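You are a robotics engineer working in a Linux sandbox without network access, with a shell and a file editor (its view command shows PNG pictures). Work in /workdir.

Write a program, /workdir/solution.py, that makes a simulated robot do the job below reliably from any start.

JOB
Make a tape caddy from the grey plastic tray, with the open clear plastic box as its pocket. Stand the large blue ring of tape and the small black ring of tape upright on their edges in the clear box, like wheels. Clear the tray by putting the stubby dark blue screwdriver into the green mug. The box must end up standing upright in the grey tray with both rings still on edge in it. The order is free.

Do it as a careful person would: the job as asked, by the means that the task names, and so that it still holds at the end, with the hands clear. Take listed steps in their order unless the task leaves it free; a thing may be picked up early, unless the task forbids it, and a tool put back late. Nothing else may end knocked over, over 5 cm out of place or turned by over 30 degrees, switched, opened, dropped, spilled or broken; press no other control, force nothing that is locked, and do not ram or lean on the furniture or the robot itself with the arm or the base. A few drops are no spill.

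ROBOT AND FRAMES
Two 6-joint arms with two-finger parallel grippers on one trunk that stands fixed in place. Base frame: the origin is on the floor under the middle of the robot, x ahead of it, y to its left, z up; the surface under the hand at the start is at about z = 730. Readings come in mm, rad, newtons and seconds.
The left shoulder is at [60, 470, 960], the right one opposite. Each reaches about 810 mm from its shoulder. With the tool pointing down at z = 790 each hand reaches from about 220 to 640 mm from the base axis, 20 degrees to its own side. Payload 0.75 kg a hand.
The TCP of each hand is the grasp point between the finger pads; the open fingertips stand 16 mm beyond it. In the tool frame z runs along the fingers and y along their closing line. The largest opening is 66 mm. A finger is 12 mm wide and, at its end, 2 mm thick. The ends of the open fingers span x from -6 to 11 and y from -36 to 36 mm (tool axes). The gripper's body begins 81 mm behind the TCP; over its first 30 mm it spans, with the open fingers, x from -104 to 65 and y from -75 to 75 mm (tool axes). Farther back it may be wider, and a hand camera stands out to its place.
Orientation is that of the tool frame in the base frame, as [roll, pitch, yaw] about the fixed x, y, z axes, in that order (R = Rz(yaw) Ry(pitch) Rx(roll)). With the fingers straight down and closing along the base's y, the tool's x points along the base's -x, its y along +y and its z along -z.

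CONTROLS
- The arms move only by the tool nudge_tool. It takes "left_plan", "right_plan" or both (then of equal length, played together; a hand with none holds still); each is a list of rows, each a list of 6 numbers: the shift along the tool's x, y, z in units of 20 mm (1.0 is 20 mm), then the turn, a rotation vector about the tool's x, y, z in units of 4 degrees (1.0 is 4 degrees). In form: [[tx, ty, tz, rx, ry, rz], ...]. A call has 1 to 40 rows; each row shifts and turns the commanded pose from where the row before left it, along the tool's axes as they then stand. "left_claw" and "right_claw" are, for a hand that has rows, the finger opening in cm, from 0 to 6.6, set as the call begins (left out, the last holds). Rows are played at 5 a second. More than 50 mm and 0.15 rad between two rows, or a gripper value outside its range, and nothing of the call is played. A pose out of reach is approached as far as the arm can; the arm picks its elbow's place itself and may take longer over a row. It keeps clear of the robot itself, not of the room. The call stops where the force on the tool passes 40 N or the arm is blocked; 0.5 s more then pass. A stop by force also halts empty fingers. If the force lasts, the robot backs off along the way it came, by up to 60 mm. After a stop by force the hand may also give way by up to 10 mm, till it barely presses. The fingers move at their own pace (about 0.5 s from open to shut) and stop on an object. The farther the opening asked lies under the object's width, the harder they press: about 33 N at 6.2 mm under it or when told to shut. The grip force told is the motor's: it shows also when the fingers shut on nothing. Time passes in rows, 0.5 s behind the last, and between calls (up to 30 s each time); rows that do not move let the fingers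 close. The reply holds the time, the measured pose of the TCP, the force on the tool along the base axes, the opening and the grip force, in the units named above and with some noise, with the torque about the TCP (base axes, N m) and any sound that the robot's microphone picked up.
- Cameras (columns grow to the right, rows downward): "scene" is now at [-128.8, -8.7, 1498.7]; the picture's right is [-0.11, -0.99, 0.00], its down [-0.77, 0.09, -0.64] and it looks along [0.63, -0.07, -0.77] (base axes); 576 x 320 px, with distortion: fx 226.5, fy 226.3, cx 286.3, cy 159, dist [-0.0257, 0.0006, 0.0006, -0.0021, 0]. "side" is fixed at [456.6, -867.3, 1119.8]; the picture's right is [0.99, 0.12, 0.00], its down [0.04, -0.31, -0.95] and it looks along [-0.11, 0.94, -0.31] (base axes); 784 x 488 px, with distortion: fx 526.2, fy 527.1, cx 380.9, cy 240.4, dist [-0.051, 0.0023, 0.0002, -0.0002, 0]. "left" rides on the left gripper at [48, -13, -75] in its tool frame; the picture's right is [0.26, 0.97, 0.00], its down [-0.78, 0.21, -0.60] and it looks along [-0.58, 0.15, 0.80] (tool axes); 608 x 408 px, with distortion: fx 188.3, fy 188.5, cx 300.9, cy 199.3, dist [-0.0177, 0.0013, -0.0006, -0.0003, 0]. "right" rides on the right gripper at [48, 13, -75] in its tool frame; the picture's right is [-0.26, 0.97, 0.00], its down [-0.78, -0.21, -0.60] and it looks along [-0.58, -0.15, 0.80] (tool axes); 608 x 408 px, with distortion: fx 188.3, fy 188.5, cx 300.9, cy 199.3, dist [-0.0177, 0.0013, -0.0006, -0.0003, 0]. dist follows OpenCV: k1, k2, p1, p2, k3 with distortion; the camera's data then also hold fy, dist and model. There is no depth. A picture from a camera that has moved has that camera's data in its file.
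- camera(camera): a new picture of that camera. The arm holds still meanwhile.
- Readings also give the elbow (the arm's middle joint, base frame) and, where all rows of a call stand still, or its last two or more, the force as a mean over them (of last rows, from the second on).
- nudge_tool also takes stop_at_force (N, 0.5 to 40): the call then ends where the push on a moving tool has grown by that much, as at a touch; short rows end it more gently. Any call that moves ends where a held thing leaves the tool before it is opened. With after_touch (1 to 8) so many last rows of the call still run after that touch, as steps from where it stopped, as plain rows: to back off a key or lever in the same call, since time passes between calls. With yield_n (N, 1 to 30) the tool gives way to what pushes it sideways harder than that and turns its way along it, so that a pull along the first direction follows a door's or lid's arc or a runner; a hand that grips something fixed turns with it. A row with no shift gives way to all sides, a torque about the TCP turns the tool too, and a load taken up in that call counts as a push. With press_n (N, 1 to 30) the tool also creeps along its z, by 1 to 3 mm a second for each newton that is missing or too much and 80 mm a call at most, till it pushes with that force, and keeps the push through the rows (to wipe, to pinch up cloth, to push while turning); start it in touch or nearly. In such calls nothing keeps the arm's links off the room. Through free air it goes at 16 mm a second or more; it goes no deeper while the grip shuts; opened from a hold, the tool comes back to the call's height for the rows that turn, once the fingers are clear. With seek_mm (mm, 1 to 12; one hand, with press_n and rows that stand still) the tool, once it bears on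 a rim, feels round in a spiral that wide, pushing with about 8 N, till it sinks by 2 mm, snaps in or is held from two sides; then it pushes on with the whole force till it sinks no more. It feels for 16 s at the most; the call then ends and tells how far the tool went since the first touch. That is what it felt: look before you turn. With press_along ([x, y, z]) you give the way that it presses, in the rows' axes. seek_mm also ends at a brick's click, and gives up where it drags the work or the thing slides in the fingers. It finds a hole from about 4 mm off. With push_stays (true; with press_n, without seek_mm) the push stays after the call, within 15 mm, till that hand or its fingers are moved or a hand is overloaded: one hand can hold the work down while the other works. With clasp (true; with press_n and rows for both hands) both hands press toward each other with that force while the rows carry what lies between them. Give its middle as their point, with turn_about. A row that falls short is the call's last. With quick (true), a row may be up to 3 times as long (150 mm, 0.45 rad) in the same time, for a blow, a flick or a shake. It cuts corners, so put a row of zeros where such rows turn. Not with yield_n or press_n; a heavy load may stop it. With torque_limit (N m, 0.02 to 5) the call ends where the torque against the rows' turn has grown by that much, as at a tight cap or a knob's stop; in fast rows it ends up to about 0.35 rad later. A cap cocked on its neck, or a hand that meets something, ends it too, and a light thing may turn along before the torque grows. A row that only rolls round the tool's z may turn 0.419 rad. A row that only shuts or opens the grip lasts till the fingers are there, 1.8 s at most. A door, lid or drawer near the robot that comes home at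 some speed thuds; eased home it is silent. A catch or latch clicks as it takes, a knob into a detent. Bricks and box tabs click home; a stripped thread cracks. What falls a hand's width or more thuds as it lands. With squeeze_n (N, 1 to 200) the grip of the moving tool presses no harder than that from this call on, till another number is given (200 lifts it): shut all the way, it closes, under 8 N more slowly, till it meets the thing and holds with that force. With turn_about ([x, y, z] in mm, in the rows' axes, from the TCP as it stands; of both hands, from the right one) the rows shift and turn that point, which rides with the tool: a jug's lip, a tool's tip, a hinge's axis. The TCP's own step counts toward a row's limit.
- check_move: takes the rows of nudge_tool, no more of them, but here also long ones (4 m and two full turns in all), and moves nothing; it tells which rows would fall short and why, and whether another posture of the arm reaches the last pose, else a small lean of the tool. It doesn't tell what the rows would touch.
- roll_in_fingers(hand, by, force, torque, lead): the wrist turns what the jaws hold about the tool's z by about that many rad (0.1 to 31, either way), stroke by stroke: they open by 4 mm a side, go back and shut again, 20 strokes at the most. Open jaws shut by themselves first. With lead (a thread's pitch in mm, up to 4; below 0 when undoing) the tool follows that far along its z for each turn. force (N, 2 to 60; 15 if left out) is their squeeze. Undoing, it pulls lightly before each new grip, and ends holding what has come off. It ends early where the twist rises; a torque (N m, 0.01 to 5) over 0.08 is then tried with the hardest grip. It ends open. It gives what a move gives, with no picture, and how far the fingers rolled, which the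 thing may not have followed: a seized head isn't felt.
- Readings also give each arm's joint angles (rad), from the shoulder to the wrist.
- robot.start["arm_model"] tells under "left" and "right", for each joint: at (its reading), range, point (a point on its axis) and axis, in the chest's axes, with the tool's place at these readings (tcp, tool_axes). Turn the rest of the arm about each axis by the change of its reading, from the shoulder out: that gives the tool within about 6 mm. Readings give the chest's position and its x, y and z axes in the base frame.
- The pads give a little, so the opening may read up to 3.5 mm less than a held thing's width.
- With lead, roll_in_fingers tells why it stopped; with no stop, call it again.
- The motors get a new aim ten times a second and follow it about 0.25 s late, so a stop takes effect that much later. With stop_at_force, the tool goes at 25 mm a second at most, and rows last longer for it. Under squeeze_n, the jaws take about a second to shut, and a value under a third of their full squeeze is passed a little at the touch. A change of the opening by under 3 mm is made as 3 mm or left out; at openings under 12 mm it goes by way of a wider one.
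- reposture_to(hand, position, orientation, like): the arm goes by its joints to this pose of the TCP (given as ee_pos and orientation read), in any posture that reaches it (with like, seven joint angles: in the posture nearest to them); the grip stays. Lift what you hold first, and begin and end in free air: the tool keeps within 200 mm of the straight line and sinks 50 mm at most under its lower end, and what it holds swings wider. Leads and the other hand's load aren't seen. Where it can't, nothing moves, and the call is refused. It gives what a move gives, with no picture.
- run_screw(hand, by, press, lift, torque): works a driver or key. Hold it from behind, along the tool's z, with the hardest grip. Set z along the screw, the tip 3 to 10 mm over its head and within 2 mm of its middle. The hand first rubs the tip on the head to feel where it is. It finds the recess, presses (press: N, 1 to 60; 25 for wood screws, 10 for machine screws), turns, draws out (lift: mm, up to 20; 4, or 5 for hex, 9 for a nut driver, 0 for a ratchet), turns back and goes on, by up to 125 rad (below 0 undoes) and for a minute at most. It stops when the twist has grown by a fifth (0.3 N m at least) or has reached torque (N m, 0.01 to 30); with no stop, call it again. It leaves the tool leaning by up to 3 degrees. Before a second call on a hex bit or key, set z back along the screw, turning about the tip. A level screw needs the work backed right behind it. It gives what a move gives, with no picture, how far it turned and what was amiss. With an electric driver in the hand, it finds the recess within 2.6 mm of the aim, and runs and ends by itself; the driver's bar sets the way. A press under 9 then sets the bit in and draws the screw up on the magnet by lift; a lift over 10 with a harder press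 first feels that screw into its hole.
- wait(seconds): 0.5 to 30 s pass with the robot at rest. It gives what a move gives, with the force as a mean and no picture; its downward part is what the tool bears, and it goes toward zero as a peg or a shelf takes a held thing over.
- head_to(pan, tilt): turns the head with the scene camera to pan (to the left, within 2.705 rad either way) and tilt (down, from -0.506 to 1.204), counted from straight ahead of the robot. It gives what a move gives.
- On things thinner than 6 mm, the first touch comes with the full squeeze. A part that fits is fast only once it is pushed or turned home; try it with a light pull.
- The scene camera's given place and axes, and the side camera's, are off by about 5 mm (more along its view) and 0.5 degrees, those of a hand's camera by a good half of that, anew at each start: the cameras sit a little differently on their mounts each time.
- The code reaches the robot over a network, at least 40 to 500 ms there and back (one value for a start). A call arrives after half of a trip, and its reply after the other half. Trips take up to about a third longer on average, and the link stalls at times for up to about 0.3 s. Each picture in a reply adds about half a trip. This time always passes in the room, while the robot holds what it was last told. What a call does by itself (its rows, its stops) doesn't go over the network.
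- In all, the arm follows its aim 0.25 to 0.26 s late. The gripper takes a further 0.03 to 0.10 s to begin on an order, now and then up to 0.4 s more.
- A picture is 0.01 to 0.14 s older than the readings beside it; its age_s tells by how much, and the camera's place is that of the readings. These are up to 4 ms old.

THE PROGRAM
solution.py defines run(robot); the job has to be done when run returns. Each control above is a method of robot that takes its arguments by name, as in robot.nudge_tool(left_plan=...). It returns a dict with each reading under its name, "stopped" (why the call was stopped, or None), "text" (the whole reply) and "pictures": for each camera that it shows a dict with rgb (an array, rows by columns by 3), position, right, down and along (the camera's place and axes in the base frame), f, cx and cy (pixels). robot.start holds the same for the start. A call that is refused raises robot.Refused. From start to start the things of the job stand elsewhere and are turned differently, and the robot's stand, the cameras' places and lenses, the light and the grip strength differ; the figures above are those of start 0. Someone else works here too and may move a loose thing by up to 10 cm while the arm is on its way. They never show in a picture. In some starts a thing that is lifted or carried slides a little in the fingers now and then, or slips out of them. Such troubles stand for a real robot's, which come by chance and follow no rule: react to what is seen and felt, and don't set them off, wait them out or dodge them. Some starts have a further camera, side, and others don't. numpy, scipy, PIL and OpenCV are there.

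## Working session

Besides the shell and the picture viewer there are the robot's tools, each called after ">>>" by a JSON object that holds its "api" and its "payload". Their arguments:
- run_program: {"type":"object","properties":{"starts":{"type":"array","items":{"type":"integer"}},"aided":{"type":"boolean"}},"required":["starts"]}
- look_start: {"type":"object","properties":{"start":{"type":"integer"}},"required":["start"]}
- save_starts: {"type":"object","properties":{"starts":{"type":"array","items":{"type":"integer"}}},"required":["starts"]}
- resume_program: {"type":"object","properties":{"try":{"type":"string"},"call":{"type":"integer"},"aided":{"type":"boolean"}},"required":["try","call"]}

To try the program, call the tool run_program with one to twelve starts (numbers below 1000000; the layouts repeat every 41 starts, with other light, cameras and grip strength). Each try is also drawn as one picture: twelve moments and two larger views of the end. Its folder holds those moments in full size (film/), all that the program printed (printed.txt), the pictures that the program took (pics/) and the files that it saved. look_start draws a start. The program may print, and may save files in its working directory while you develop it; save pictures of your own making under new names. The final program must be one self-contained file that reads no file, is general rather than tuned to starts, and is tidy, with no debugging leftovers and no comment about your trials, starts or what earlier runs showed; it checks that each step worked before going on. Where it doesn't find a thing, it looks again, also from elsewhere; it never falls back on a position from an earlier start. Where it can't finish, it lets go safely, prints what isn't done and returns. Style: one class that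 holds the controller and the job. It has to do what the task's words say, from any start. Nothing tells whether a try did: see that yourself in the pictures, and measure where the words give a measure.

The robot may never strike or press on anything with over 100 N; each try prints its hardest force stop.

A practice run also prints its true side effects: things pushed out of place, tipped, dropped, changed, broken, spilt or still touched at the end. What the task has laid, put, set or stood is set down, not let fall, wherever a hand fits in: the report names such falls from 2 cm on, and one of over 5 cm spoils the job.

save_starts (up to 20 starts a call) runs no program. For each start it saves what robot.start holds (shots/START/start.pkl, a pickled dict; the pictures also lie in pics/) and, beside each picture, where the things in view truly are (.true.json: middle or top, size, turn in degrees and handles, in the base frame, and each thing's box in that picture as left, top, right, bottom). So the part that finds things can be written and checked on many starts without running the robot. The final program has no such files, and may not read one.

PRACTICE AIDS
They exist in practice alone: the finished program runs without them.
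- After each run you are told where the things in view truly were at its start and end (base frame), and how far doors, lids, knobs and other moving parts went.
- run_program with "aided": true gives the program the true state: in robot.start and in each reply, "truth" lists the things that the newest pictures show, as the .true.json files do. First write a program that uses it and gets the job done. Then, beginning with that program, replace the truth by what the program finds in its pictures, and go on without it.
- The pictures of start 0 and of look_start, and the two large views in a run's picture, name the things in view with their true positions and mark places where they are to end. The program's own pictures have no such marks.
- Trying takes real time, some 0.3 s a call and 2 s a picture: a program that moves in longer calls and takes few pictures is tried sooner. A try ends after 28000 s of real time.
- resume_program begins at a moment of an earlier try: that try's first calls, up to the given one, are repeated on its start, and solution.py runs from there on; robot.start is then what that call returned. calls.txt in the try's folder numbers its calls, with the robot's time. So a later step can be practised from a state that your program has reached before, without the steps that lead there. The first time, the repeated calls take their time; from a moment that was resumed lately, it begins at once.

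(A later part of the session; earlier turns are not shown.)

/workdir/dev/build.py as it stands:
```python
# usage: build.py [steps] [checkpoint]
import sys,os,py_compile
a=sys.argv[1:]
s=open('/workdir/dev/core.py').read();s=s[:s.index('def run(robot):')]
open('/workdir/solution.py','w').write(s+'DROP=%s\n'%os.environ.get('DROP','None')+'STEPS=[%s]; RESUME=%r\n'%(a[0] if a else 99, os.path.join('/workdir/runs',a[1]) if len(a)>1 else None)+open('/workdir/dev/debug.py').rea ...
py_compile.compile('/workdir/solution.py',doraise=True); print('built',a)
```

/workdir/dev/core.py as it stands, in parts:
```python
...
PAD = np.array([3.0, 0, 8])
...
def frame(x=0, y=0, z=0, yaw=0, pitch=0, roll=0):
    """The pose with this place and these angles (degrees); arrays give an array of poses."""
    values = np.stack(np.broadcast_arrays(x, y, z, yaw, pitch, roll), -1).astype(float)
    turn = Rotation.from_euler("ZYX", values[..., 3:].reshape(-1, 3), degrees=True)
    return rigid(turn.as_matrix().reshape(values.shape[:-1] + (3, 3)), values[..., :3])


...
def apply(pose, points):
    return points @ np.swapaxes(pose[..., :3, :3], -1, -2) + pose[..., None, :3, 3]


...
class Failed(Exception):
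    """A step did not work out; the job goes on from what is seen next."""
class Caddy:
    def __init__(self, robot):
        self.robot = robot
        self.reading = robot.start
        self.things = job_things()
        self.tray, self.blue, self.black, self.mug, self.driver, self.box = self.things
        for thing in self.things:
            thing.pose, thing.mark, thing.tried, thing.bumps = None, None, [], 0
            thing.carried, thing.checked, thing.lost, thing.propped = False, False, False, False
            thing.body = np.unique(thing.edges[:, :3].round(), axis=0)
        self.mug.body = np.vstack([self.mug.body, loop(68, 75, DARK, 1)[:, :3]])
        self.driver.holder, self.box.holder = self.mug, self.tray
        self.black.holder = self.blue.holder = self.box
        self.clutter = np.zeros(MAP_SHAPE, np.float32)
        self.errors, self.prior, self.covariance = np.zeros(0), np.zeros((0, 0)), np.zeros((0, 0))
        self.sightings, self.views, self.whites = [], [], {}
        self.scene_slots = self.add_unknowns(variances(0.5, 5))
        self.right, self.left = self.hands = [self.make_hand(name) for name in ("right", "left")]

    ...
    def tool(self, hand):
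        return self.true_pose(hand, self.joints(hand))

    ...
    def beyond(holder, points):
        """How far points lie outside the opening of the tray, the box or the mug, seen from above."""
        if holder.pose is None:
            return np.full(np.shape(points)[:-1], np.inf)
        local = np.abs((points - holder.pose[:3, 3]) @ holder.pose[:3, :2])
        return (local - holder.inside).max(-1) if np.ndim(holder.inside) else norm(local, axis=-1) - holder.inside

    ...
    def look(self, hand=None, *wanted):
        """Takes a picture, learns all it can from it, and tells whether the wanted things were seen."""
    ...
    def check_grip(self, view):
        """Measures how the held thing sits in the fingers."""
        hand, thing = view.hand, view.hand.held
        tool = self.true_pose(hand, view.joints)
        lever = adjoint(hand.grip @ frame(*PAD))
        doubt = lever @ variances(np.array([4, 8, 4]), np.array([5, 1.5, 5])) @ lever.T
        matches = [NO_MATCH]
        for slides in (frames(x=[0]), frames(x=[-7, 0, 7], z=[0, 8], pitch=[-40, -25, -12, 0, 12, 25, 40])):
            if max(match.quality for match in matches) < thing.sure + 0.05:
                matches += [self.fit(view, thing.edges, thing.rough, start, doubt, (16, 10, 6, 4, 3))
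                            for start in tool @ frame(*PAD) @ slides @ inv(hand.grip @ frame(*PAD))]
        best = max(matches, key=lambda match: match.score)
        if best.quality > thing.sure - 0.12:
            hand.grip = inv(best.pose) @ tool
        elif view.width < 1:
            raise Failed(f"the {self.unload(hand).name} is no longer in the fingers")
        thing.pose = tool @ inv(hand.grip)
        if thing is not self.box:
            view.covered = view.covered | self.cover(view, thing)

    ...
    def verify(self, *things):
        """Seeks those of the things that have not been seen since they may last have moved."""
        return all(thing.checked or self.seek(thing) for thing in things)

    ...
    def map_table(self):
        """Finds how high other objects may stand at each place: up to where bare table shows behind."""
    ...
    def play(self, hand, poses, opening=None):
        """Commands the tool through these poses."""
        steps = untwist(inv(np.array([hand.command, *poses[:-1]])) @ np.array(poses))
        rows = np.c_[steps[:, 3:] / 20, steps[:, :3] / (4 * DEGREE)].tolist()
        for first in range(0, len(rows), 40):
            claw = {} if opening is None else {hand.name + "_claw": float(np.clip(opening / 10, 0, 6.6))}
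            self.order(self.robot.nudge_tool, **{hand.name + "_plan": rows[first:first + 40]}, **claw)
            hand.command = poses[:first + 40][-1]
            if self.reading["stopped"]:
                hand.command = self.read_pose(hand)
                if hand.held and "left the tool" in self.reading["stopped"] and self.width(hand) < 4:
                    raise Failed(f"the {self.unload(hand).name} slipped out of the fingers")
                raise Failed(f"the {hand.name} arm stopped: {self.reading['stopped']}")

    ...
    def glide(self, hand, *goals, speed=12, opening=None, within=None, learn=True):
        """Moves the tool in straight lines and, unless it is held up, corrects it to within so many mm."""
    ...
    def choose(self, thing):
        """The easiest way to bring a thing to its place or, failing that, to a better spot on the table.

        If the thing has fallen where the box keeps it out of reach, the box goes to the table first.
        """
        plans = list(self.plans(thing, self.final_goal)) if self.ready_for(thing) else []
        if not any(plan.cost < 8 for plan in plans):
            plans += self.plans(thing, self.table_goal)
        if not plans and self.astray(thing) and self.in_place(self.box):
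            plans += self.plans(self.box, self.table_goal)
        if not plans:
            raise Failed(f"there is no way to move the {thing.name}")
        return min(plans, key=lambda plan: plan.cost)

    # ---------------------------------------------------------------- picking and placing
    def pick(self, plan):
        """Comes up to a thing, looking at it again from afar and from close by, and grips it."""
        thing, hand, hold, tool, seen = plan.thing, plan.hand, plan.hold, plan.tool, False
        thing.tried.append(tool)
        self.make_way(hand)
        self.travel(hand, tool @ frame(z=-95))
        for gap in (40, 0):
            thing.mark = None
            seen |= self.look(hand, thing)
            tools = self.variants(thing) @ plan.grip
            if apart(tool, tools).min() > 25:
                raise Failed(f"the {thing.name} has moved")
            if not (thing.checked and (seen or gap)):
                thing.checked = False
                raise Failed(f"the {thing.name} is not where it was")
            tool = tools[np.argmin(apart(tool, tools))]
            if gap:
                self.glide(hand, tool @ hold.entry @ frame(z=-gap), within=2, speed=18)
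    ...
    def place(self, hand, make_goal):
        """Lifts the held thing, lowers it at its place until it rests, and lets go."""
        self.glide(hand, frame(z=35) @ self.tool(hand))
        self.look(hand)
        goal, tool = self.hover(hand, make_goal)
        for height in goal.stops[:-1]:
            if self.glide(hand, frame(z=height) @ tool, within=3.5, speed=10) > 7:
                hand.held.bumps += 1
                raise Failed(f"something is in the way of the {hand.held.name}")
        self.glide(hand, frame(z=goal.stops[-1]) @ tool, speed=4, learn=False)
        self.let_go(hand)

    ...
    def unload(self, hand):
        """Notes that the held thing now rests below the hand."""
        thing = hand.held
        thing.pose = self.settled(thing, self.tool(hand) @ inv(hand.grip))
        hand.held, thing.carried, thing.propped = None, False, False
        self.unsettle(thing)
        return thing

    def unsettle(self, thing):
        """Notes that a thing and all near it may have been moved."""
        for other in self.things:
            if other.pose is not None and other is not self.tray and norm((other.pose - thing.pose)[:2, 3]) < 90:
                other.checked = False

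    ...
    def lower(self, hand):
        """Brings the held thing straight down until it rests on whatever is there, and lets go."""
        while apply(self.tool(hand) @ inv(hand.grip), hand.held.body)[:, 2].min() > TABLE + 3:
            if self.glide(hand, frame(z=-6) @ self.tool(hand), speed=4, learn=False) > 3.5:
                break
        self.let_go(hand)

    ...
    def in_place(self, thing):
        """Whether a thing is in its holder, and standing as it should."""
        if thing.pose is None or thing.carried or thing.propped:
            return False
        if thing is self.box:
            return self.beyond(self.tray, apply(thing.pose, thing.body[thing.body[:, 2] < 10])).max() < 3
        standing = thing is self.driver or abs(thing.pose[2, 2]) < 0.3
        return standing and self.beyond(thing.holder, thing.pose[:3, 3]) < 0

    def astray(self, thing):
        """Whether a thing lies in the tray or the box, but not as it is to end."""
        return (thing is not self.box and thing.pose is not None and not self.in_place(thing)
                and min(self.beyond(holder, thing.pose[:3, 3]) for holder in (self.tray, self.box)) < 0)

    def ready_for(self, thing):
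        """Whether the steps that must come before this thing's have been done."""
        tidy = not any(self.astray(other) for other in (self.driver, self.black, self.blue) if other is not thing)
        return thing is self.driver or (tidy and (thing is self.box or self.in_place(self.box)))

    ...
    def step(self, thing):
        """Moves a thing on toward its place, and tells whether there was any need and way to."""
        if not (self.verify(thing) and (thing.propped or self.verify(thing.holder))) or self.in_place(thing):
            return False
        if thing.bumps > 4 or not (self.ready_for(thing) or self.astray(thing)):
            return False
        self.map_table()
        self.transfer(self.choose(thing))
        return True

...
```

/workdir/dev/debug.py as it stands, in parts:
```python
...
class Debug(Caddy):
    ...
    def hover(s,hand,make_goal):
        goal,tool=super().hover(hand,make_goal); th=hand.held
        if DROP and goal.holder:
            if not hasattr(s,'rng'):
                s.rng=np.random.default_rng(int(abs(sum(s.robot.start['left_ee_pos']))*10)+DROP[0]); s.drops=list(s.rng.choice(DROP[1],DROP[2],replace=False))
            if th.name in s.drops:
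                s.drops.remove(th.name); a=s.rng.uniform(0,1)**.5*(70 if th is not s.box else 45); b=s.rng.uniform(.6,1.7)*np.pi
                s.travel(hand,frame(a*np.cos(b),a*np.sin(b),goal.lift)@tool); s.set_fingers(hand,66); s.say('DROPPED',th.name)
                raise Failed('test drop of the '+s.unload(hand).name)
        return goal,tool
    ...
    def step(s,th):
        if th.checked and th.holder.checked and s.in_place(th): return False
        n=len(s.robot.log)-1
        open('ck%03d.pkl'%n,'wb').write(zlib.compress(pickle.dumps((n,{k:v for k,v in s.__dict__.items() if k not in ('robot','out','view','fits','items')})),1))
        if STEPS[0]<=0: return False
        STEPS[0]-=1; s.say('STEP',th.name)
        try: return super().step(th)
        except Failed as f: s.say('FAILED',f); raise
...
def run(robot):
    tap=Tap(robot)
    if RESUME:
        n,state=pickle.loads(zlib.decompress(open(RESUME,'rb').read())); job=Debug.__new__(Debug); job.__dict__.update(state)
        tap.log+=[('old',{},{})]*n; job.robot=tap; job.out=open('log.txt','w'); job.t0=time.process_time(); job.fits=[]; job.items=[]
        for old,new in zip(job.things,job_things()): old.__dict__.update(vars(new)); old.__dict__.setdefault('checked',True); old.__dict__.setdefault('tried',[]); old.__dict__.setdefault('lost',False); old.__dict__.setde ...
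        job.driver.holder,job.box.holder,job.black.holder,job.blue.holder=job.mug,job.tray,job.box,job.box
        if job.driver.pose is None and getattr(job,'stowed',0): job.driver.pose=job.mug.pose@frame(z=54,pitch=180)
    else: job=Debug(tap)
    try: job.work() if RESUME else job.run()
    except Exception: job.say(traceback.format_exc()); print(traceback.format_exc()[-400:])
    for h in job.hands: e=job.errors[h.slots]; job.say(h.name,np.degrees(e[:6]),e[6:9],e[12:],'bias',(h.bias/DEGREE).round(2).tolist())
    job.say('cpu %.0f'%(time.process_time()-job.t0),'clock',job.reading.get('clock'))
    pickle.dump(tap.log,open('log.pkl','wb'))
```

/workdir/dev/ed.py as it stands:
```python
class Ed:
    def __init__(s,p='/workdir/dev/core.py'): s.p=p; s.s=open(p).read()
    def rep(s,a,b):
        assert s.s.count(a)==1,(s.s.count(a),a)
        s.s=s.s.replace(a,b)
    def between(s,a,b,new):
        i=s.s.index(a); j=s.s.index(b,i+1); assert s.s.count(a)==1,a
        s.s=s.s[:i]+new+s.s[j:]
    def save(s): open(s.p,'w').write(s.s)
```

View /workdir/dev/m.png

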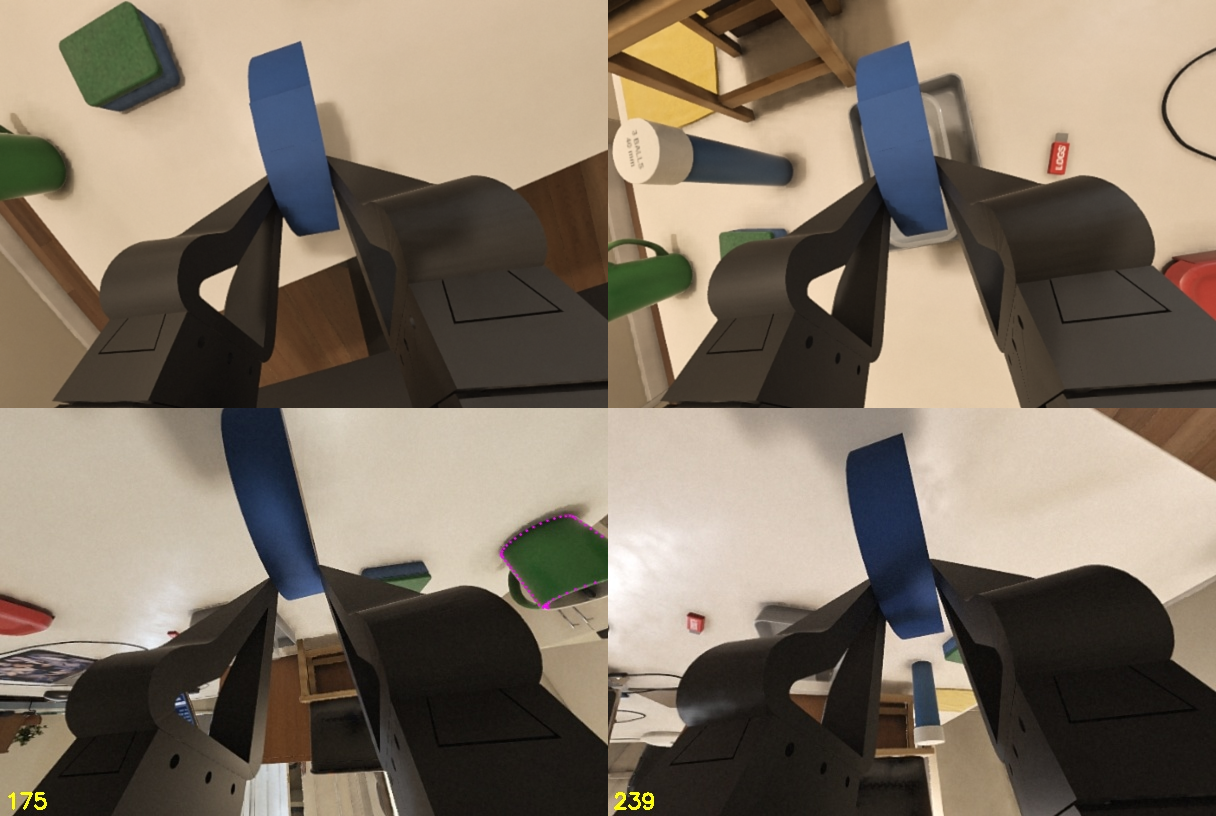

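```bash
cd /workdir/dev; cp core.py bak/core_040.py; python3 - <<'E'
from ed import Ed
e=Ed('core.py')
e.rep('''            thing.carried, thing.checked, thing.lost, thing.propped = False, False, False, False
''','''            thing.carried = thing.checked = thing.lost = thing.propped = thing.fell = False
''')
e.rep('''            raise Failed(f"the {self.unload(hand).name} is no longer in the fingers")
''','''            raise self.loss(hand)
''')
e.rep('''                    raise Failed(f"the {self.unload(hand).name} slipped out of the fingers")
''','''                    raise self.loss(hand)
''')
e.rep('''    def unsettle(self, thing):
''','''    def loss(self, hand):
        """Notes that the held thing has fallen, and gives that as a failure."""
        hand.held.fell = True
        return Failed(f"the {self.unload(hand).name} slipped out of the fingers")

    def unsettle(self, thing):
''')
e.rep('''        if not plans:
            raise Failed(f"there is no way to move the {thing.name}")
''','''        if not plans:
            thing.checked = False
            raise Failed(f"there is no way to move the {thing.name}")
''')
e.rep('''            thing.mark = None
            seen |= self.look(hand, thing)
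''','''            thing.mark = thing.mark if thing.propped else None
            seen |= self.look(hand, thing)
''')
e.rep('''        """Lifts the held thing, lowers it at its place until it rests, and lets go."""
        self.glide(hand, frame(z=35) @ self.tool(hand))
        self.look(hand)
''','''        """Lifts the held thing, lowers it at its place until it rests, and lets go."""
        gripped_spot = hand.grip @ frame(*PAD)
        self.glide(hand, frame(z=35) @ self.tool(hand))
        self.look(hand)
        if (inv(hand.grip) @ gripped_spot)[2, 3] > PAD[2] + 17:
            print(f"the {hand.held.name} has slid to the fingertips")
            return self.lower(hand)
''')
e.rep('''        if not (self.verify(thing) and (thing.propped or self.verify(thing.holder))) or self.in_place(thing):
            return False
        if thing.bumps > 4 or not (self.ready_for(thing) or self.astray(thing)):
            return False
        self.map_table()
''','''        if not (self.verify(thing) and (thing.propped or self.verify(thing.holder))):
            return False
        if self.in_place(thing) and not (thing is self.box and thing.fell):
            return False
        if thing.bumps > 4 or not (self.ready_for(thing) or self.astray(thing)):
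            return False
        thing.fell = False
        self.map_table()
''')
e.save()
e=Ed('debug.py')
e.rep("raise Failed('test drop of the '+s.unload(hand).name)","print('test drop:'); raise s.loss(hand)")
e.rep("if th.checked and th.holder.checked and s.in_place(th): return False","if th.checked and th.holder.checked and s.in_place(th) and not (th is s.box and th.fell): return False")
e.rep("old.__dict__.setdefault('propped',False)","old.__dict__.setdefault('propped',False); old.__dict__.setdefault('fell',False)")
e.save()
E
awk 'length>120{print FILENAME": "FNR}' core.py; DROP="(3,['box','blue ring'],2)" python3 build.py
```

```text
built []
```

```bash
cd /workdir/dev; python3 - <<'E'
from ed import Ed
e=Ed('core.py')
e.rep('''        if not (self.verify(thing) and (thing.propped or self.verify(thing.holder))):
            return False
        if self.in_place(thing) and not (thing is self.box and thing.fell):
            return False
''','''        if not (self.verify(thing) and (thing.propped or self.verify(thing.holder))) or self.in_place(thing):
            return False
''')
e.rep('''        """Whether a thing is in its holder, and standing as it should."""
        if thing.pose is None or thing.carried or thing.propped:
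            return False
        if thing is self.box:
            return self.beyond(self.tray, apply(thing.pose, thing.body[thing.body[:, 2] < 10])).max() < 3
''','''        """Whether a thing is in its holder and stands as it should; a box that fell there is to be set anew."""
        if thing.pose is None or thing.carried or thing.propped:
            return False
        if thing is self.box:
            foot = apply(thing.pose, thing.body[thing.body[:, 2] < 10])
            return self.beyond(self.tray, foot).max() < 3 and not thing.fell
''')
e.save()
e=Ed('debug.py')
e.rep(" and not (th is s.box and th.fell)","")
e.save()
E
awk 'length>120{print FILENAME": "FNR}' core.py; DROP="(3,['box','blue ring'],2)" python3 build.py
```

```text
built []
```

>>> {"api": "run_program", "payload": {"starts": [41,42,43,44,45,46,79,80,81,112], "aided": true}}

```text
start 41: the program ran to its end; ended at 591 s after 237 calls; force stops 0; side effects: none; picture: runs/041_start41/film.png
truly, at the start (base frame, mm): masking tape middle [373.0, -71.0, 742.0], turned -7.0 degrees; spares box top [298.0, -250.0, 734.0], turned 57.0 degrees; insulating tape middle [502.0, -343.0, 739.0], turned -41.0 degrees; stubby screwdriver middle [610.0, -200.0, 750.0], turned 180.0 degrees; mug middle [494.0, 270.0, 777.0], turned -113.0 degrees; spares box middle [298.0, -250.0, 760.0], turned 57.0 degrees; ball tray top [610.0, -200.0, 734.0], turned -90.0 degrees; sponge middle [545.0, 80.0, 746.0]; ball tube cap middle [660.0, 20.0, 868.0], turned 180.0 degrees; ball tube middle [660.0, 20.0, 797.0], turned 180.0 degrees; lid middle [350.0, -500.0, 748.0], turned 180.0 degrees; ball tray middle [610.0, -200.0, 746.0], turned -90.0 degrees; usb stick middle [586.0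, -375.0, 734.0], turned -110.0 degrees
truly, at the end (base frame, mm): masking tape middle [613.0, -215.0, 792.0], turned 3.0 degrees; spares box top [610.0, -199.0, 738.0], turned 175.0 degrees; insulating tape middle [607.0, -184.0, 769.0], turned 176.0 degrees; stubby screwdriver middle [439.0, 255.0, 783.0], turned 91.0 degrees; mug middle [432.0, 232.0, 777.0], turned -115.0 degrees; spares box middle [610.0, -199.0, 764.0], turned 175.0 degrees; ball tray top [611.0, -201.0, 734.0], turned -90.0 degrees; lid middle [350.0, -500.0, 748.0], turned 180.0 degrees
truly, parts that move: space bar slides from 0 (shut) to 1 (open) mm: -0 at the start, -0 to -0 on the way, -0 at the end
test drop:
the box slipped out of the fingers
the black ring slipped out of the fingers
test drop:
the blue ring slipped out of the fingers

start 42: the program ran to its end; ended at 675 s after 254 calls; force stops 0; side effects: none; picture: runs/041_start42/film.png
truly, at the start (base frame, mm): masking tape middle [466.0, -44.0, 742.0], turned -12.0 degrees; spares box top [472.0, -245.0, 734.0], turned 89.0 degrees; insulating tape middle [545.0, -378.0, 739.0], turned 6.0 degrees; stubby screwdriver middle [660.0, -200.0, 750.0], turned 180.0 degrees; mug middle [493.0, 242.0, 777.0], turned -153.0 degrees; spares box middle [472.0, -245.0, 760.0], turned 89.0 degrees; ball tray top [660.0, -200.0, 734.0], turned -90.0 degrees; sponge middle [595.0, 80.0, 746.0]; ball tube cap middle [710.0, 20.0, 868.0], turned 180.0 degrees; ball tube middle [710.0, 20.0, 797.0], turned 180.0 degrees
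truly, at the end (base frame, mm): masking tape middle [663.0, -212.0, 794.0], turned 178.0 degrees; spares box top [646.0, -205.0, 738.0], turned 178.0 degrees; insulating tape middle [615.0, -183.0, 768.0], turned 7.0 degrees; stubby screwdriver middle [511.0, 257.0, 784.0], turned 73.0 degrees; mug middle [493.0, 242.0, 777.0], turned -153.0 degrees; spares box middle [646.0, -205.0, 764.0], turned 178.0 degrees; ball tray top [660.0, -202.0, 734.0], turned -90.0 degrees; lid middle [400.0, -500.0, 748.0], turned 180.0 degrees
truly, parts that move: top pedestal drawer slides from 0 (shut) to 455 (open) mm: 0 at the start, 0 to 0 on the way, 0 at the end
the screwdriver slipped out of the fingers
the screwdriver has moved
test drop:
the box slipped out of the fingers
test drop:
the blue ring slipped out of the fingers

start 43: the program ran to its end; ended at 709 s after 253 calls; force stops 0; side effects: none; picture: runs/041_start43/film.png
truly, at the start (base frame, mm): masking tape middle [356.0, -128.0, 742.0], turned 95.0 degrees; spares box top [320.0, -395.0, 734.0], turned 18.0 degrees; insulating tape middle [496.0, -394.0, 739.0], turned 116.0 degrees; stubby screwdriver middle [610.0, -250.0, 750.0], turned 180.0 degrees; mug middle [548.0, 200.0, 777.0], turned 80.0 degrees; spares box middle [320.0, -395.0, 760.0], turned 18.0 degrees; ball tray top [610.0, -250.0, 734.0], turned -90.0 degrees; sponge middle [545.0, 30.0, 746.0]; ball tube cap middle [660.0, -30.0, 868.0], turned 180.0 degrees; ball tube middle [660.0, -30.0, 797.0], turned 180.0 degrees
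truly, at the end (base frame, mm): masking tape middle [619.0, -260.0, 794.0], turned -8.0 degrees; spares box top [608.0, -249.0, 738.0], turned 170.0 degrees; insulating tape middle [575.0, -229.0, 769.0], turned -5.0 degrees; stubby screwdriver middle [552.0, 185.0, 784.0], turned 32.0 degrees; mug middle [547.0, 200.0, 777.0], turned 81.0 degrees; spares box middle [608.0, -249.0, 764.0], turned 170.0 degrees; ball tray top [612.0, -254.0, 734.0], turned -91.0 degrees; lid middle [350.0, -550.0, 748.0], turned 180.0 degrees
truly, parts that move: middle pedestal drawer slides from 0 (shut) to 455 (open) mm: 0 at the start, 0 to 0 on the way, 0 at the end
test drop:
the box slipped out of the fingers
the box is not where it was
the box is not where it was
the black ring has moved
test drop:
the blue ring slipped out of the fingers

start 44: the program ran to its end; ended at 659 s after 255 calls; force stops 2, the hardest at 40 N; side effects: none; picture: runs/041_start44/film.png
truly, at the start (base frame, mm): masking tape middle [367.0, -42.0, 742.0], turned -169.0 degrees; spares box top [385.0, -282.0, 734.0], turned -178.0 degrees; insulating tape middle [503.0, -388.0, 739.0], turned -114.0 degrees; stubby screwdriver middle [610.0, -150.0, 750.0], turned 180.0 degrees; mug middle [468.0, 299.0, 777.0], turned -22.0 degrees; spares box middle [385.0, -282.0, 760.0], turned -178.0 degrees; ball tray top [610.0, -150.0, 734.0], turned -90.0 degrees; ball tube cap middle [660.0, 70.0, 868.0], turned 180.0 degrees; sponge middle [545.0, 130.0, 746.0]; ball tube middle [660.0, 70.0, 797.0], turned 180.0 degrees; lid middle [350.0, -450.0, 748.0], turned 180.0 degrees; ball tray middle [610.0, -150.0, 746.0], turned -90.0 degrees; usb stick middle [586.0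, -325.0, 734.0], turned -110.0 degrees
truly, at the end (base frame, mm): masking tape middle [606.0, -154.0, 792.0], turned -179.0 degrees; spares box top [612.0, -143.0, 738.0], turned 2.0 degrees; insulating tape middle [601.0, -120.0, 769.0], turned -176.0 degrees; stubby screwdriver middle [450.0, 312.0, 783.0], turned 108.0 degrees; mug middle [468.0, 299.0, 777.0], turned -22.0 degrees; spares box middle [612.0, -143.0, 764.0], turned 2.0 degrees; ball tray top [609.0, -152.0, 734.0], turned -90.0 degrees; lid middle [350.0, -450.0, 748.0], turned 180.0 degrees
truly, parts that move: space bar slides from 0 (shut) to 1 (open) mm: -0 at the start, -0 to -0 on the way, -0 at the end
test drop:
the box slipped out of the fingers
test drop:
the blue ring slipped out of the fingers
the right arm stopped: stopped in row 8 (right hand): the force on the tool passed its limit at 40 N (the readings are from after the stop); the commanded pose is now the measured one
the right arm stopped: stopped in row 3 (right hand): the force on the tool passed its limit at 40 N (the readings are from after the stop); the commanded pose is now the measured one

start 45: the program ran to its end; ended at 564 s after 219 calls; force stops 0; side effects: none; picture: runs/041_start45/film.png
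truly, at the start (base frame, mm): masking tape middle [363.0, -60.0, 742.0], turned -8.0 degrees; spares box top [418.0, -317.0, 734.0], turned 129.0 degrees; insulating tape middle [554.0, -397.0, 739.0], turned 87.0 degrees; stubby screwdriver middle [660.0, -200.0, 750.0], turned 180.0 degrees; mug middle [570.0, 249.0, 777.0], turned -6.0 degrees; spares box middle [418.0, -317.0, 760.0], turned 129.0 degrees; ball tray top [660.0, -200.0, 734.0], turned -90.0 degrees; sponge middle [595.0, 80.0, 746.0]; ball tube cap middle [710.0, 20.0, 868.0], turned 180.0 degrees; ball tube middle [710.0, 20.0, 797.0], turned 180.0 degrees
truly, at the end (base frame, mm): masking tape middle [656.0, -205.0, 792.0], turned 174.0 degrees; spares box top [658.0, -192.0, 738.0], turned -8.0 degrees; insulating tape middle [656.0, -180.0, 769.0], turned 177.0 degrees; stubby screwdriver middle [558.0, 256.0, 784.0], turned 51.0 degrees; mug middle [570.0, 249.0, 777.0], turned -6.0 degrees; spares box middle [658.0, -192.0, 764.0], turned -8.0 degrees; ball tray top [660.0, -201.0, 734.0], turned -90.0 degrees; lid middle [400.0, -500.0, 748.0], turned 180.0 degrees
truly, parts that move: top pedestal drawer slides from 0 (shut) to 455 (open) mm: 0 at the start, 0 to 0 on the way, 0 at the end
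test drop:
the box slipped out of the fingers
test drop:
the blue ring slipped out of the fingers

start 46: the program ran to its end; ended at 770 s after 253 calls; force stops 0; side effects: none; picture: runs/041_start46/film.png
truly, at the start (base frame, mm): masking tape middle [364.0, 10.0, 742.0], turned -22.0 degrees; spares box top [411.0, -330.0, 734.0], turned 114.0 degrees; insulating tape middle [586.0, -450.0, 739.0], turned -86.0 degrees; stubby screwdriver middle [660.0, -200.0, 750.0], turned 180.0 degrees; mug middle [574.0, 236.0, 777.0], turned -94.0 degrees; spares box middle [411.0, -330.0, 760.0], turned 114.0 degrees; ball tray top [660.0, -200.0, 734.0], turned -90.0 degrees; sponge middle [595.0, 80.0, 746.0]; ball tube cap middle [710.0, 20.0, 868.0], turned 180.0 degrees; ball tube middle [710.0, 20.0, 797.0], turned 180.0 degrees; lid middle [400.0, -500.0, 748.0], turned 180.0 degrees
truly, at the end (base frame, mm): masking tape middle [657.0, -187.0, 794.0], turned -10.0 degrees; spares box top [654.0, -171.0, 738.0], turned -4.0 degrees; insulating tape middle [638.0, -160.0, 768.0], turned -8.0 degrees; stubby screwdriver middle [583.0, 260.0, 784.0], turned 46.0 degrees; mug middle [574.0, 236.0, 777.0], turned -94.0 degrees; spares box middle [654.0, -171.0, 764.0], turned -4.0 degrees; lid middle [400.0, -500.0, 748.0], turned 180.0 degrees
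truly, parts that move: top pedestal drawer slides from 0 (shut) to 455 (open) mm: 0 at the start, 0 to 0 on the way, 0 at the end; space bar slides from 0 (shut) to 1 (open) mm: -0 at the start, -0 to -0 on the way, -0 at the end
test drop:
the box slipped out of the fingers
test drop:
the blue ring slipped out of the fingers

start 79: the program ran to its end; ended at 554 s after 235 calls; force stops 0; side effects: none; picture: runs/041_start79/film.png
truly, at the start (base frame, mm): masking tape middle [405.0, -41.0, 742.0], turned -30.0 degrees; spares box top [403.0, -293.0, 734.0], turned -8.0 degrees; insulating tape middle [589.0, -448.0, 739.0], turned -156.0 degrees; stubby screwdriver middle [660.0, -200.0, 750.0], turned -180.0 degrees; mug middle [566.0, 226.0, 777.0], turned -22.0 degrees; spares box middle [403.0, -293.0, 760.0], turned -8.0 degrees; ball tray top [660.0, -200.0, 734.0], turned -90.0 degrees; sponge middle [595.0, 80.0, 746.0]; ball tube cap middle [710.0, 20.0, 868.0], turned -180.0 degrees; lid middle [400.0, -500.0, 748.0], turned -180.0 degrees; ball tube middle [710.0, 20.0, 797.0], turned -180.0 degrees
truly, at the end (base frame, mm): masking tape middle [670.0, -210.0, 792.0], turned 173.0 degrees; spares box top [657.0, -197.0, 738.0], turned 170.0 degrees; insulating tape middle [690.0, -187.0, 769.0], turned -7.0 degrees; stubby screwdriver middle [556.0, 235.0, 784.0], turned 36.0 degrees; mug middle [566.0, 224.0, 777.0], turned -21.0 degrees; spares box middle [657.0, -197.0, 764.0], turned 170.0 degrees; ball tray top [665.0, -200.0, 734.0], turned -92.0 degrees; lid middle [400.0, -500.0, 748.0], turned -180.0 degrees
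truly, parts that move: top pedestal drawer slides from 0 (shut) to 455 (open) mm: 0 at the start, 0 to 0 on the way, 0 at the end; space bar slides from 0 (shut) to 1 (open) mm: -0 at the start, -0 to -0 on the way, -0 at the end
test drop:
the box slipped out of the fingers
test drop:
the blue ring slipped out of the fingers
the blue ring slipped out of the fingers

start 80: the program ran to its end; ended at 688 s after 243 calls; force stops 0; side effects: none; picture: runs/041_start80/film.png
truly, at the start (base frame, mm): masking tape middle [350.0, 62.0, 742.0], turned 33.0 degrees; spares box top [385.0, -236.0, 734.0], turned 147.0 degrees; insulating tape middle [433.0, -379.0, 739.0], turned 70.0 degrees; stubby screwdriver middle [610.0, -200.0, 750.0], turned 180.0 degrees; mug middle [460.0, 228.0, 777.0], turned 49.0 degrees; spares box middle [385.0, -236.0, 760.0], turned 147.0 degrees; ball tray top [610.0, -200.0, 734.0], turned -90.0 degrees; sponge middle [545.0, 80.0, 746.0]; ball tube cap middle [660.0, 20.0, 868.0], turned 180.0 degrees
truly, at the end (base frame, mm): masking tape middle [613.0, -210.0, 794.0], turned 178.0 degrees; spares box top [608.0, -200.0, 738.0], turned -2.0 degrees; insulating tape middle [613.0, -177.0, 769.0], turned 179.0 degrees; stubby screwdriver middle [451.0, 221.0, 784.0], turned 79.0 degrees; mug middle [460.0, 228.0, 777.0], turned 49.0 degrees; spares box middle [608.0, -200.0, 764.0], turned -2.0 degrees; ball tray top [611.0, -199.0, 734.0], turned -90.0 degrees; lid middle [350.0, -500.0, 748.0], turned 180.0 degrees
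test drop:
the box slipped out of the fingers
the box is not where it was
test drop:
the blue ring slipped out of the fingers

start 81: the program ran to its end; ended at 587 s after 227 calls; force stops 0; side effects: none; picture: runs/041_start81/film.png
truly, at the start (base frame, mm): masking tape middle [336.0, -71.0, 742.0], turned 76.0 degrees; spares box top [405.0, -262.0, 734.0], turned -114.0 degrees; insulating tape middle [441.0, -417.0, 739.0], turned -3.0 degrees; stubby screwdriver middle [610.0, -250.0, 750.0], turned 180.0 degrees; mug middle [481.0, 163.0, 777.0], turned 12.0 degrees; spares box middle [405.0, -262.0, 760.0], turned -114.0 degrees; ball tray top [610.0, -250.0, 734.0], turned -90.0 degrees; lid middle [350.0, -550.0, 748.0], turned 180.0 degrees; sponge middle [545.0, 30.0, 746.0]; usb stick middle [586.0, -425.0, 734.0], turned -110.0 degrees; ball tube cap middle [660.0, -30.0, 868.0], turned 180.0 degrees; ball tray middle [610.0, -250.0, 746.0], turned -90.0 degrees
truly, at the end (base frame, mm): masking tape middle [606.0, -255.0, 792.0], turned -179.0 degrees; spares box top [605.0, -248.0, 738.0], turned 1.0 degrees; insulating tape middle [614.0, -225.0, 769.0], turned 1.0 degrees; stubby screwdriver middle [473.0, 165.0, 785.0], turned 44.0 degrees; mug middle [481.0, 163.0, 777.0], turned 12.0 degrees; spares box middle [605.0, -248.0, 764.0], turned 1.0 degrees; ball tray top [610.0, -251.0, 734.0], turned -90.0 degrees; lid middle [350.0, -550.0, 748.0], turned 180.0 degrees
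truly, parts that move: top pedestal drawer slides from 0 (shut) to 455 (open) mm: 0 at the start, 0 to 0 on the way, 0 at the end
test drop:
the box slipped out of the fingers
test drop:
the blue ring slipped out of the fingers

start 112: the program ran to its end; ended at 717 s after 273 calls; force stops 0; side effects: none; picture: runs/041_start112/film.png
truly, at the start (base frame, mm): masking tape middle [437.0, 145.0, 742.0], turned 18.0 degrees; spares box top [356.0, -170.0, 734.0], turned 149.0 degrees; insulating tape middle [516.0, -272.0, 739.0], turned 83.0 degrees; stubby screwdriver middle [660.0, -150.0, 750.0], turned 180.0 degrees; mug middle [599.0, 325.0, 777.0], turned -5.0 degrees; spares box middle [356.0, -170.0, 760.0], turned 149.0 degrees; ball tray top [660.0, -150.0, 734.0], turned -90.0 degrees; lid middle [400.0, -450.0, 748.0], turned 180.0 degrees
truly, at the end (base frame, mm): masking tape middle [654.0, -139.0, 792.0], turned 170.0 degrees; spares box top [657.0, -125.0, 738.0], turned -9.0 degrees; insulating tape middle [655.0, -116.0, 768.0], turned 172.0 degrees; stubby screwdriver middle [588.0, 329.0, 784.0], turned 31.0 degrees; mug middle [599.0, 325.0, 777.0], turned -5.0 degrees; spares box middle [657.0, -125.0, 764.0], turned -9.0 degrees; ball tray top [657.0, -152.0, 734.0], turned -90.0 degrees; lid middle [400.0, -450.0, 748.0], turned 180.0 degrees
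truly, parts that move: top pedestal drawer slides from 0 (shut) to 455 (open) mm: 0 at the start, 0 to 0 on the way, 0 at the end
test drop:
the box slipped out of the fingers
test drop:
the blue ring slipped out of the fingers
```

```bash
cd /workdir/runs; grep -B7 -A6 'arm stopped' 041_start44/log.txt | cut -c1-200 | head -30; for r in 41 42 79; do echo; grep -B7 'PLACE FAILED.*slipped' 041_start$r/log.txt | grep -v 'FAILED the box' | awk '/DROPPED/{d=1} {print}' | cut -c1-170 | grep -v '  est' ; done | head -70
```

```text
199      est [ 616.3 -129.5  787.9] z-axis -88.6 45.5 x-yaw -77.9 | true [614.0, -132.0, 786.0] 11.0 46 [729.0, 843.0]
200   glide r [ 632.5 -119.4  844.1] az43 tilt35 xz-0.0 err [-0.7 -0.2 -0.9] [0.5 0.3 0.2] n1 F [-27.5 -15.9   2.2] w 42.0
201   glide r [ 643.2 -109.3  822.7] az43 tilt35 xz-0.0 err [-0.2 -1.3 -0.3] [ 0.2 -0.1  0.1] n1 F [-27.3 -16.1   4. ] w 42.0
202   fingers 0 17.8 [ 644.5 -110.3  822.1]
203   glide r [ 644.5 -110.3  857.1] az43 tilt34 xz-0.0 err [-1.7  0.3 -5.2] [ 0.6  0.2 -0.2] n1 F [ -3.   -1.4 -10.2] w 16.3
204 look r []  HELD 0.99/0.6 n1 rot[-3.   6.9  1.7] sh[2.9 0.1 7.7] w16.3
204      est [ 614.9 -122.3  811.1] z-axis -83.9 51.9 x-yaw -21.8 | true [614.0, -125.0, 809.0] 11.0 52 [751.0, 866.0]
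205 PLACE FAILED the right arm stopped: stopped in row 8 (right hand): the force on the tool passed its limit at 40 N (the readings are from after the stop); the commanded pose is now the measured one
206   glide r [ 643.6 -112.1  954.6] az46 tilt35 xz0.0 err [-0.2  1.6 -5. ] [-0.2 -0.3  0. ] n1 F [-20.  -11.1  -8.5] w 16.3
207 look r []  HELD 0.98/0.6 n1 rot[ 0.1  0.1 -0.3] sh[ 0.1  0.2 -0.2] w16.3 tra 0.90/0.4
207      est [ 616.1 -121.1  908.4] z-axis -83.3 54.0 x-yaw -19.5 | true [615.0, -124.0, 905.0] 12.0 54 [846.0, 964.0]
208 PLACE FAILED the right arm stopped: stopped in row 3 (right hand): the force on the tool passed its limit at 40 N (the readings are from after the stop); the commanded pose is now the measured one
209   glide r [ 642.6 -110.9  996.9] az46 tilt37 xz0.0 err [0.6 1.1 9. ] [-0.9 -0.2 -0.2] n1 F [-20.9 -12.   -5.7] w 16.3
210 look r []  HELD 0.98/0.6 n1 rot[-0.3  0.4  0.2] sh[-0.2  0.3 -0.3] w16.3
210      est [ 617.2 -119.2  963.8] z-axis -84.3 55.7 x-yaw -17.6 | true [617.0, -122.0, 960.0] 12.0 55 [899.0, 1022.0]
212   travel r [ 349.9 -194.6  818.1] az-71 tilt51 xz0.8 err [2.1 3.8 8.1] q [ 61  55  73 -38  91 -34] rows 54 w 16.3
213 look r []  HELD 0.96/0.6 n1 rot[ 0.3 -0.8 -0.5] sh[ 0.3 -0.8  0.5] w16.3 (bla 0.12/1.0) [bla?45 0.86/0.8] bla* 0.86/0.8
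213      est [ 402.3 -196.5  823.5] z-axis 106.0 88.0 x-yaw 87.7 | true [401.0, -197.0, 821.0] -166.0 88 [742.0, 901.0]

 94   travel r [ 599.3 -163.2  830.6] az-17 tilt36 xz0.5 err [-2.   0.5 -3.2] q [  40   62   50  -41   52 -125] rows 42 w 3.6
 95 look r ['tra']  HELD 0.63/0.4 n43 rot[-2.3  4.9 -2.9] sh[-1.6  0.5  5.3] w3.6 [tra?45 0.77/0.5] tra 0.76/0.5
 96   travel r [ 595.9 -184.3  836.3] az-16 tilt30 xz0.5 err [-0.4 -0.9 -1. ] q [  37   59   53  -34   52 -129] rows 6 w 3.6
 97   fingers 66 65.5 [ 595.3 -185.4  834.4]
 97 DROPPED box
--
127   glide r [ 463.9 -314.   768.5] az-36 tilt34 xz0.6 err [ 0.2 -0.2 -0.9] [-0.1 -0.1 -0.1] n3 F [ 10.6   6.4 -10.1] w 66.0
128   glide r [ 498.3 -339.   748. ] az-36 tilt34 xz0.6 err [ 0.1  1.5 -0.5] [-0.2  0.2 -0.1] n1 F [-11.   -6.1   6.8] w 66.0
129   fingers 0 60.7 [ 499.2 -338.2  747.7]
130   glide r [ 499.2 -338.2  782.7] az-36 tilt34 xz0.6 err [-0.8 -0.6 -0.6] [ 0.2 -0.  -0.1] n1 F [ 11.7   7.  -10.3] w 60.7
131 look r []  HELD 0.99/0.8 n1 rot[-0.4 -0.1 -0.3] sh[ 0.4 -0.6 -2.1] w60.7
132 PLACE FAILED the black ring slipped out of the fingers
--
192   travel r [ 648.4 -223.1  900.3] az70 tilt68 xz0.7 err [1.  1.4 0.1] q [10 60 58 77 55 31] rows 24 w 16.0
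193 look r ['box']  HELD 0.86/0.5 n1 rot[-0.4 -0.3  0. ] sh[-0.1  0.   0.1] w16.0 [box?45 0.00/0.0]
194   travel r [ 635.6 -255.4  900.4] az70 tilt68 xz0.7 err [ 0.9 -0.7 -2.1] q [ 6 57 64 78 58 26] rows 4 w 16.0
195   fingers 66 66.0 [ 635.4 -256.8  898.5]
195 DROPPED blue ring
195 PLACE FAILED the blue ring slipped out of the fingers

 34   glide r [ 664.  -196.6  776.3] az-2 tilt42 xz-0.7 err [-0.8 -0.3 -0.7] [-0.2  0.3  0.1] n2 F [22.  14.2 -9.9] w 54.0
 35   glide r [ 681.4 -197.1  757. ] az-2 tilt42 xz-0.7 err [ 0.1 -0.4  0.7] [ 0.1 -0.3  0.1] n1 F [-22.7 -13.3   6.4] w 54.0
 36   fingers 0 34.6 [ 682.1 -197.3  757.4]
 37   glide r [ 682.1 -197.3  792.4] az-2 tilt42 xz-0.7 err [ 0.2 -1.6  0.5] [ 0.4 -0.   0.3] n1 F [23.8 13.3 -9.2] w 21.7
 38 look r []  HELD 0.48/0.3 n43 rot[-0.  0. -0.] sh[-0. -0. -0.] w21.7
 39 PLACE FAILED the screwdriver slipped out of the fingers
--
106   travel r [ 652.9 -236.6  835.4] az22 tilt26 xz0.4 err [-1.3  1.  -1.1] q [  21   60   50    2   45 -158] rows 33 w 3.8
107 look r ['tra']  HELD 0.71/0.5 n1 rot[ 0.3 -1.8  0.7] sh[ 0.8  0.3 -0.7] w3.8 tra 0.89/0.5 mug~ 0.83/0.4
108   travel r [ 621.5 -235.6  834.2] az20 tilt28 xz0.4 err [0.2 0.1 3. ] q [  23   53   63   -2   38 -154] rows 3 w 3.8
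109   fingers 66 65.7 [ 621.6 -234.9  839.8]
109 DROPPED box
--
209   travel r [ 666.3 -230.6  918.4] az70 tilt84 xz0.3 err [-1.6  0.8 -0.6] q [  5  66  53  97  66 -13] rows 5 w 17.7
210 look r ['box']  HELD 0.96/0.6 n1 rot[-0.3  0.5  0. ] sh[-0.1  0.  -0.3] w17.7 bla 1.00/0.5
211   travel r [ 658.  -226.6  918.5] az70 tilt83 xz0.3 err [-0.9  0.6 -0.6] q [  6  64  57  99  65 -15] rows 2 w 17.7
212   fingers 66 65.9 [ 657.1 -225.9  918.3]
212 DROPPED blue ring
212 PLACE FAILED the blue ring slipped out of the fingers

 94   travel r [ 656.1 -237.2  836.5] az23 tilt27 xz0.4 err [-0.7  1.4 -2.8] q [  20   61   49    3   46 -156] rows 64 w 3.5
 95 look r ['tra']  HELD 0.60/0.5 n43 rot[1.3 3.1 2.5] sh[-0.  -0.2 -1.3] w3.5 tra 0.89/0.5 mug~ 0.78/0.4
 96   travel r [ 668.  -265.1  835.6] az23 tilt24 xz0.4 err [-2.2  2.5 -0.5] q [  17   63   43    4   53 -162] rows 3 w 3.5
 97   fingers 66 66.0 [ 665.1 -263.3  834.9]
 97 DROPPED box
--
184   travel r [ 693.5 -220.9  908.5] az61 tilt74 xz0.6 err [-0.   0.4 -0.8] q [ 8 65 51 90 51 18] rows 19 w 15.2
185 look r ['box']  HELD 0.85/0.6 n1 rot[-0.4 -2.9  0.6] sh[-0.6 -0.3  1.1] w15.2 [box?45 0.00/0.0]
186   travel r [ 653.4 -177.5  909.2] az64 tilt75 xz0.6 err [ 0.6 -0.1 -1.4] q [12 60 61 98 50  9] rows 7 w 15.2
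187   fingers 66 66.0 [ 653.8 -177.5  907.8]
187 DROPPED blue ring
187 PLACE FAILED the blue ring slipped out of the fingers
--
194   glide r [ 459.3 -135.3  786.8] az84 tilt32 xz-0.5 err [-1.  -0.2 -1. ] [0.  0.2 0.4] n2 F [-13.1  -8.3   5.4] w 65.8
195 look r ['blu']  blu* 1.00/0.8 mug~ 1.00/1.0
196   glide r [ 460.3 -128.7  774.9] az84 tilt32 xz-0.5 err [ 0.5  0.2 -0.6] [-0.1  0.1  0.2] n1 F [-12.4  -9.2   5.4] w 41.9
197   glide r [ 461.7 -115.   752.9] az84 tilt32 xz-0.5 err [-0.5  0.1  0.6] [-0.1  0.1  0.2] n1 F [-12.   -8.2   6.7] w 41.9
198   fingers 0 18.2 [ 463.  -113.9  753.7]
199 PLACE FAILED the blue ring slipped out of the fingers
```

```bash
cd /workdir/dev; cp core.py bak/core_041.py; python3 build.py; grep -n '^DROP' ../solution.py
```

```text
built []
1290:DROP=None
```

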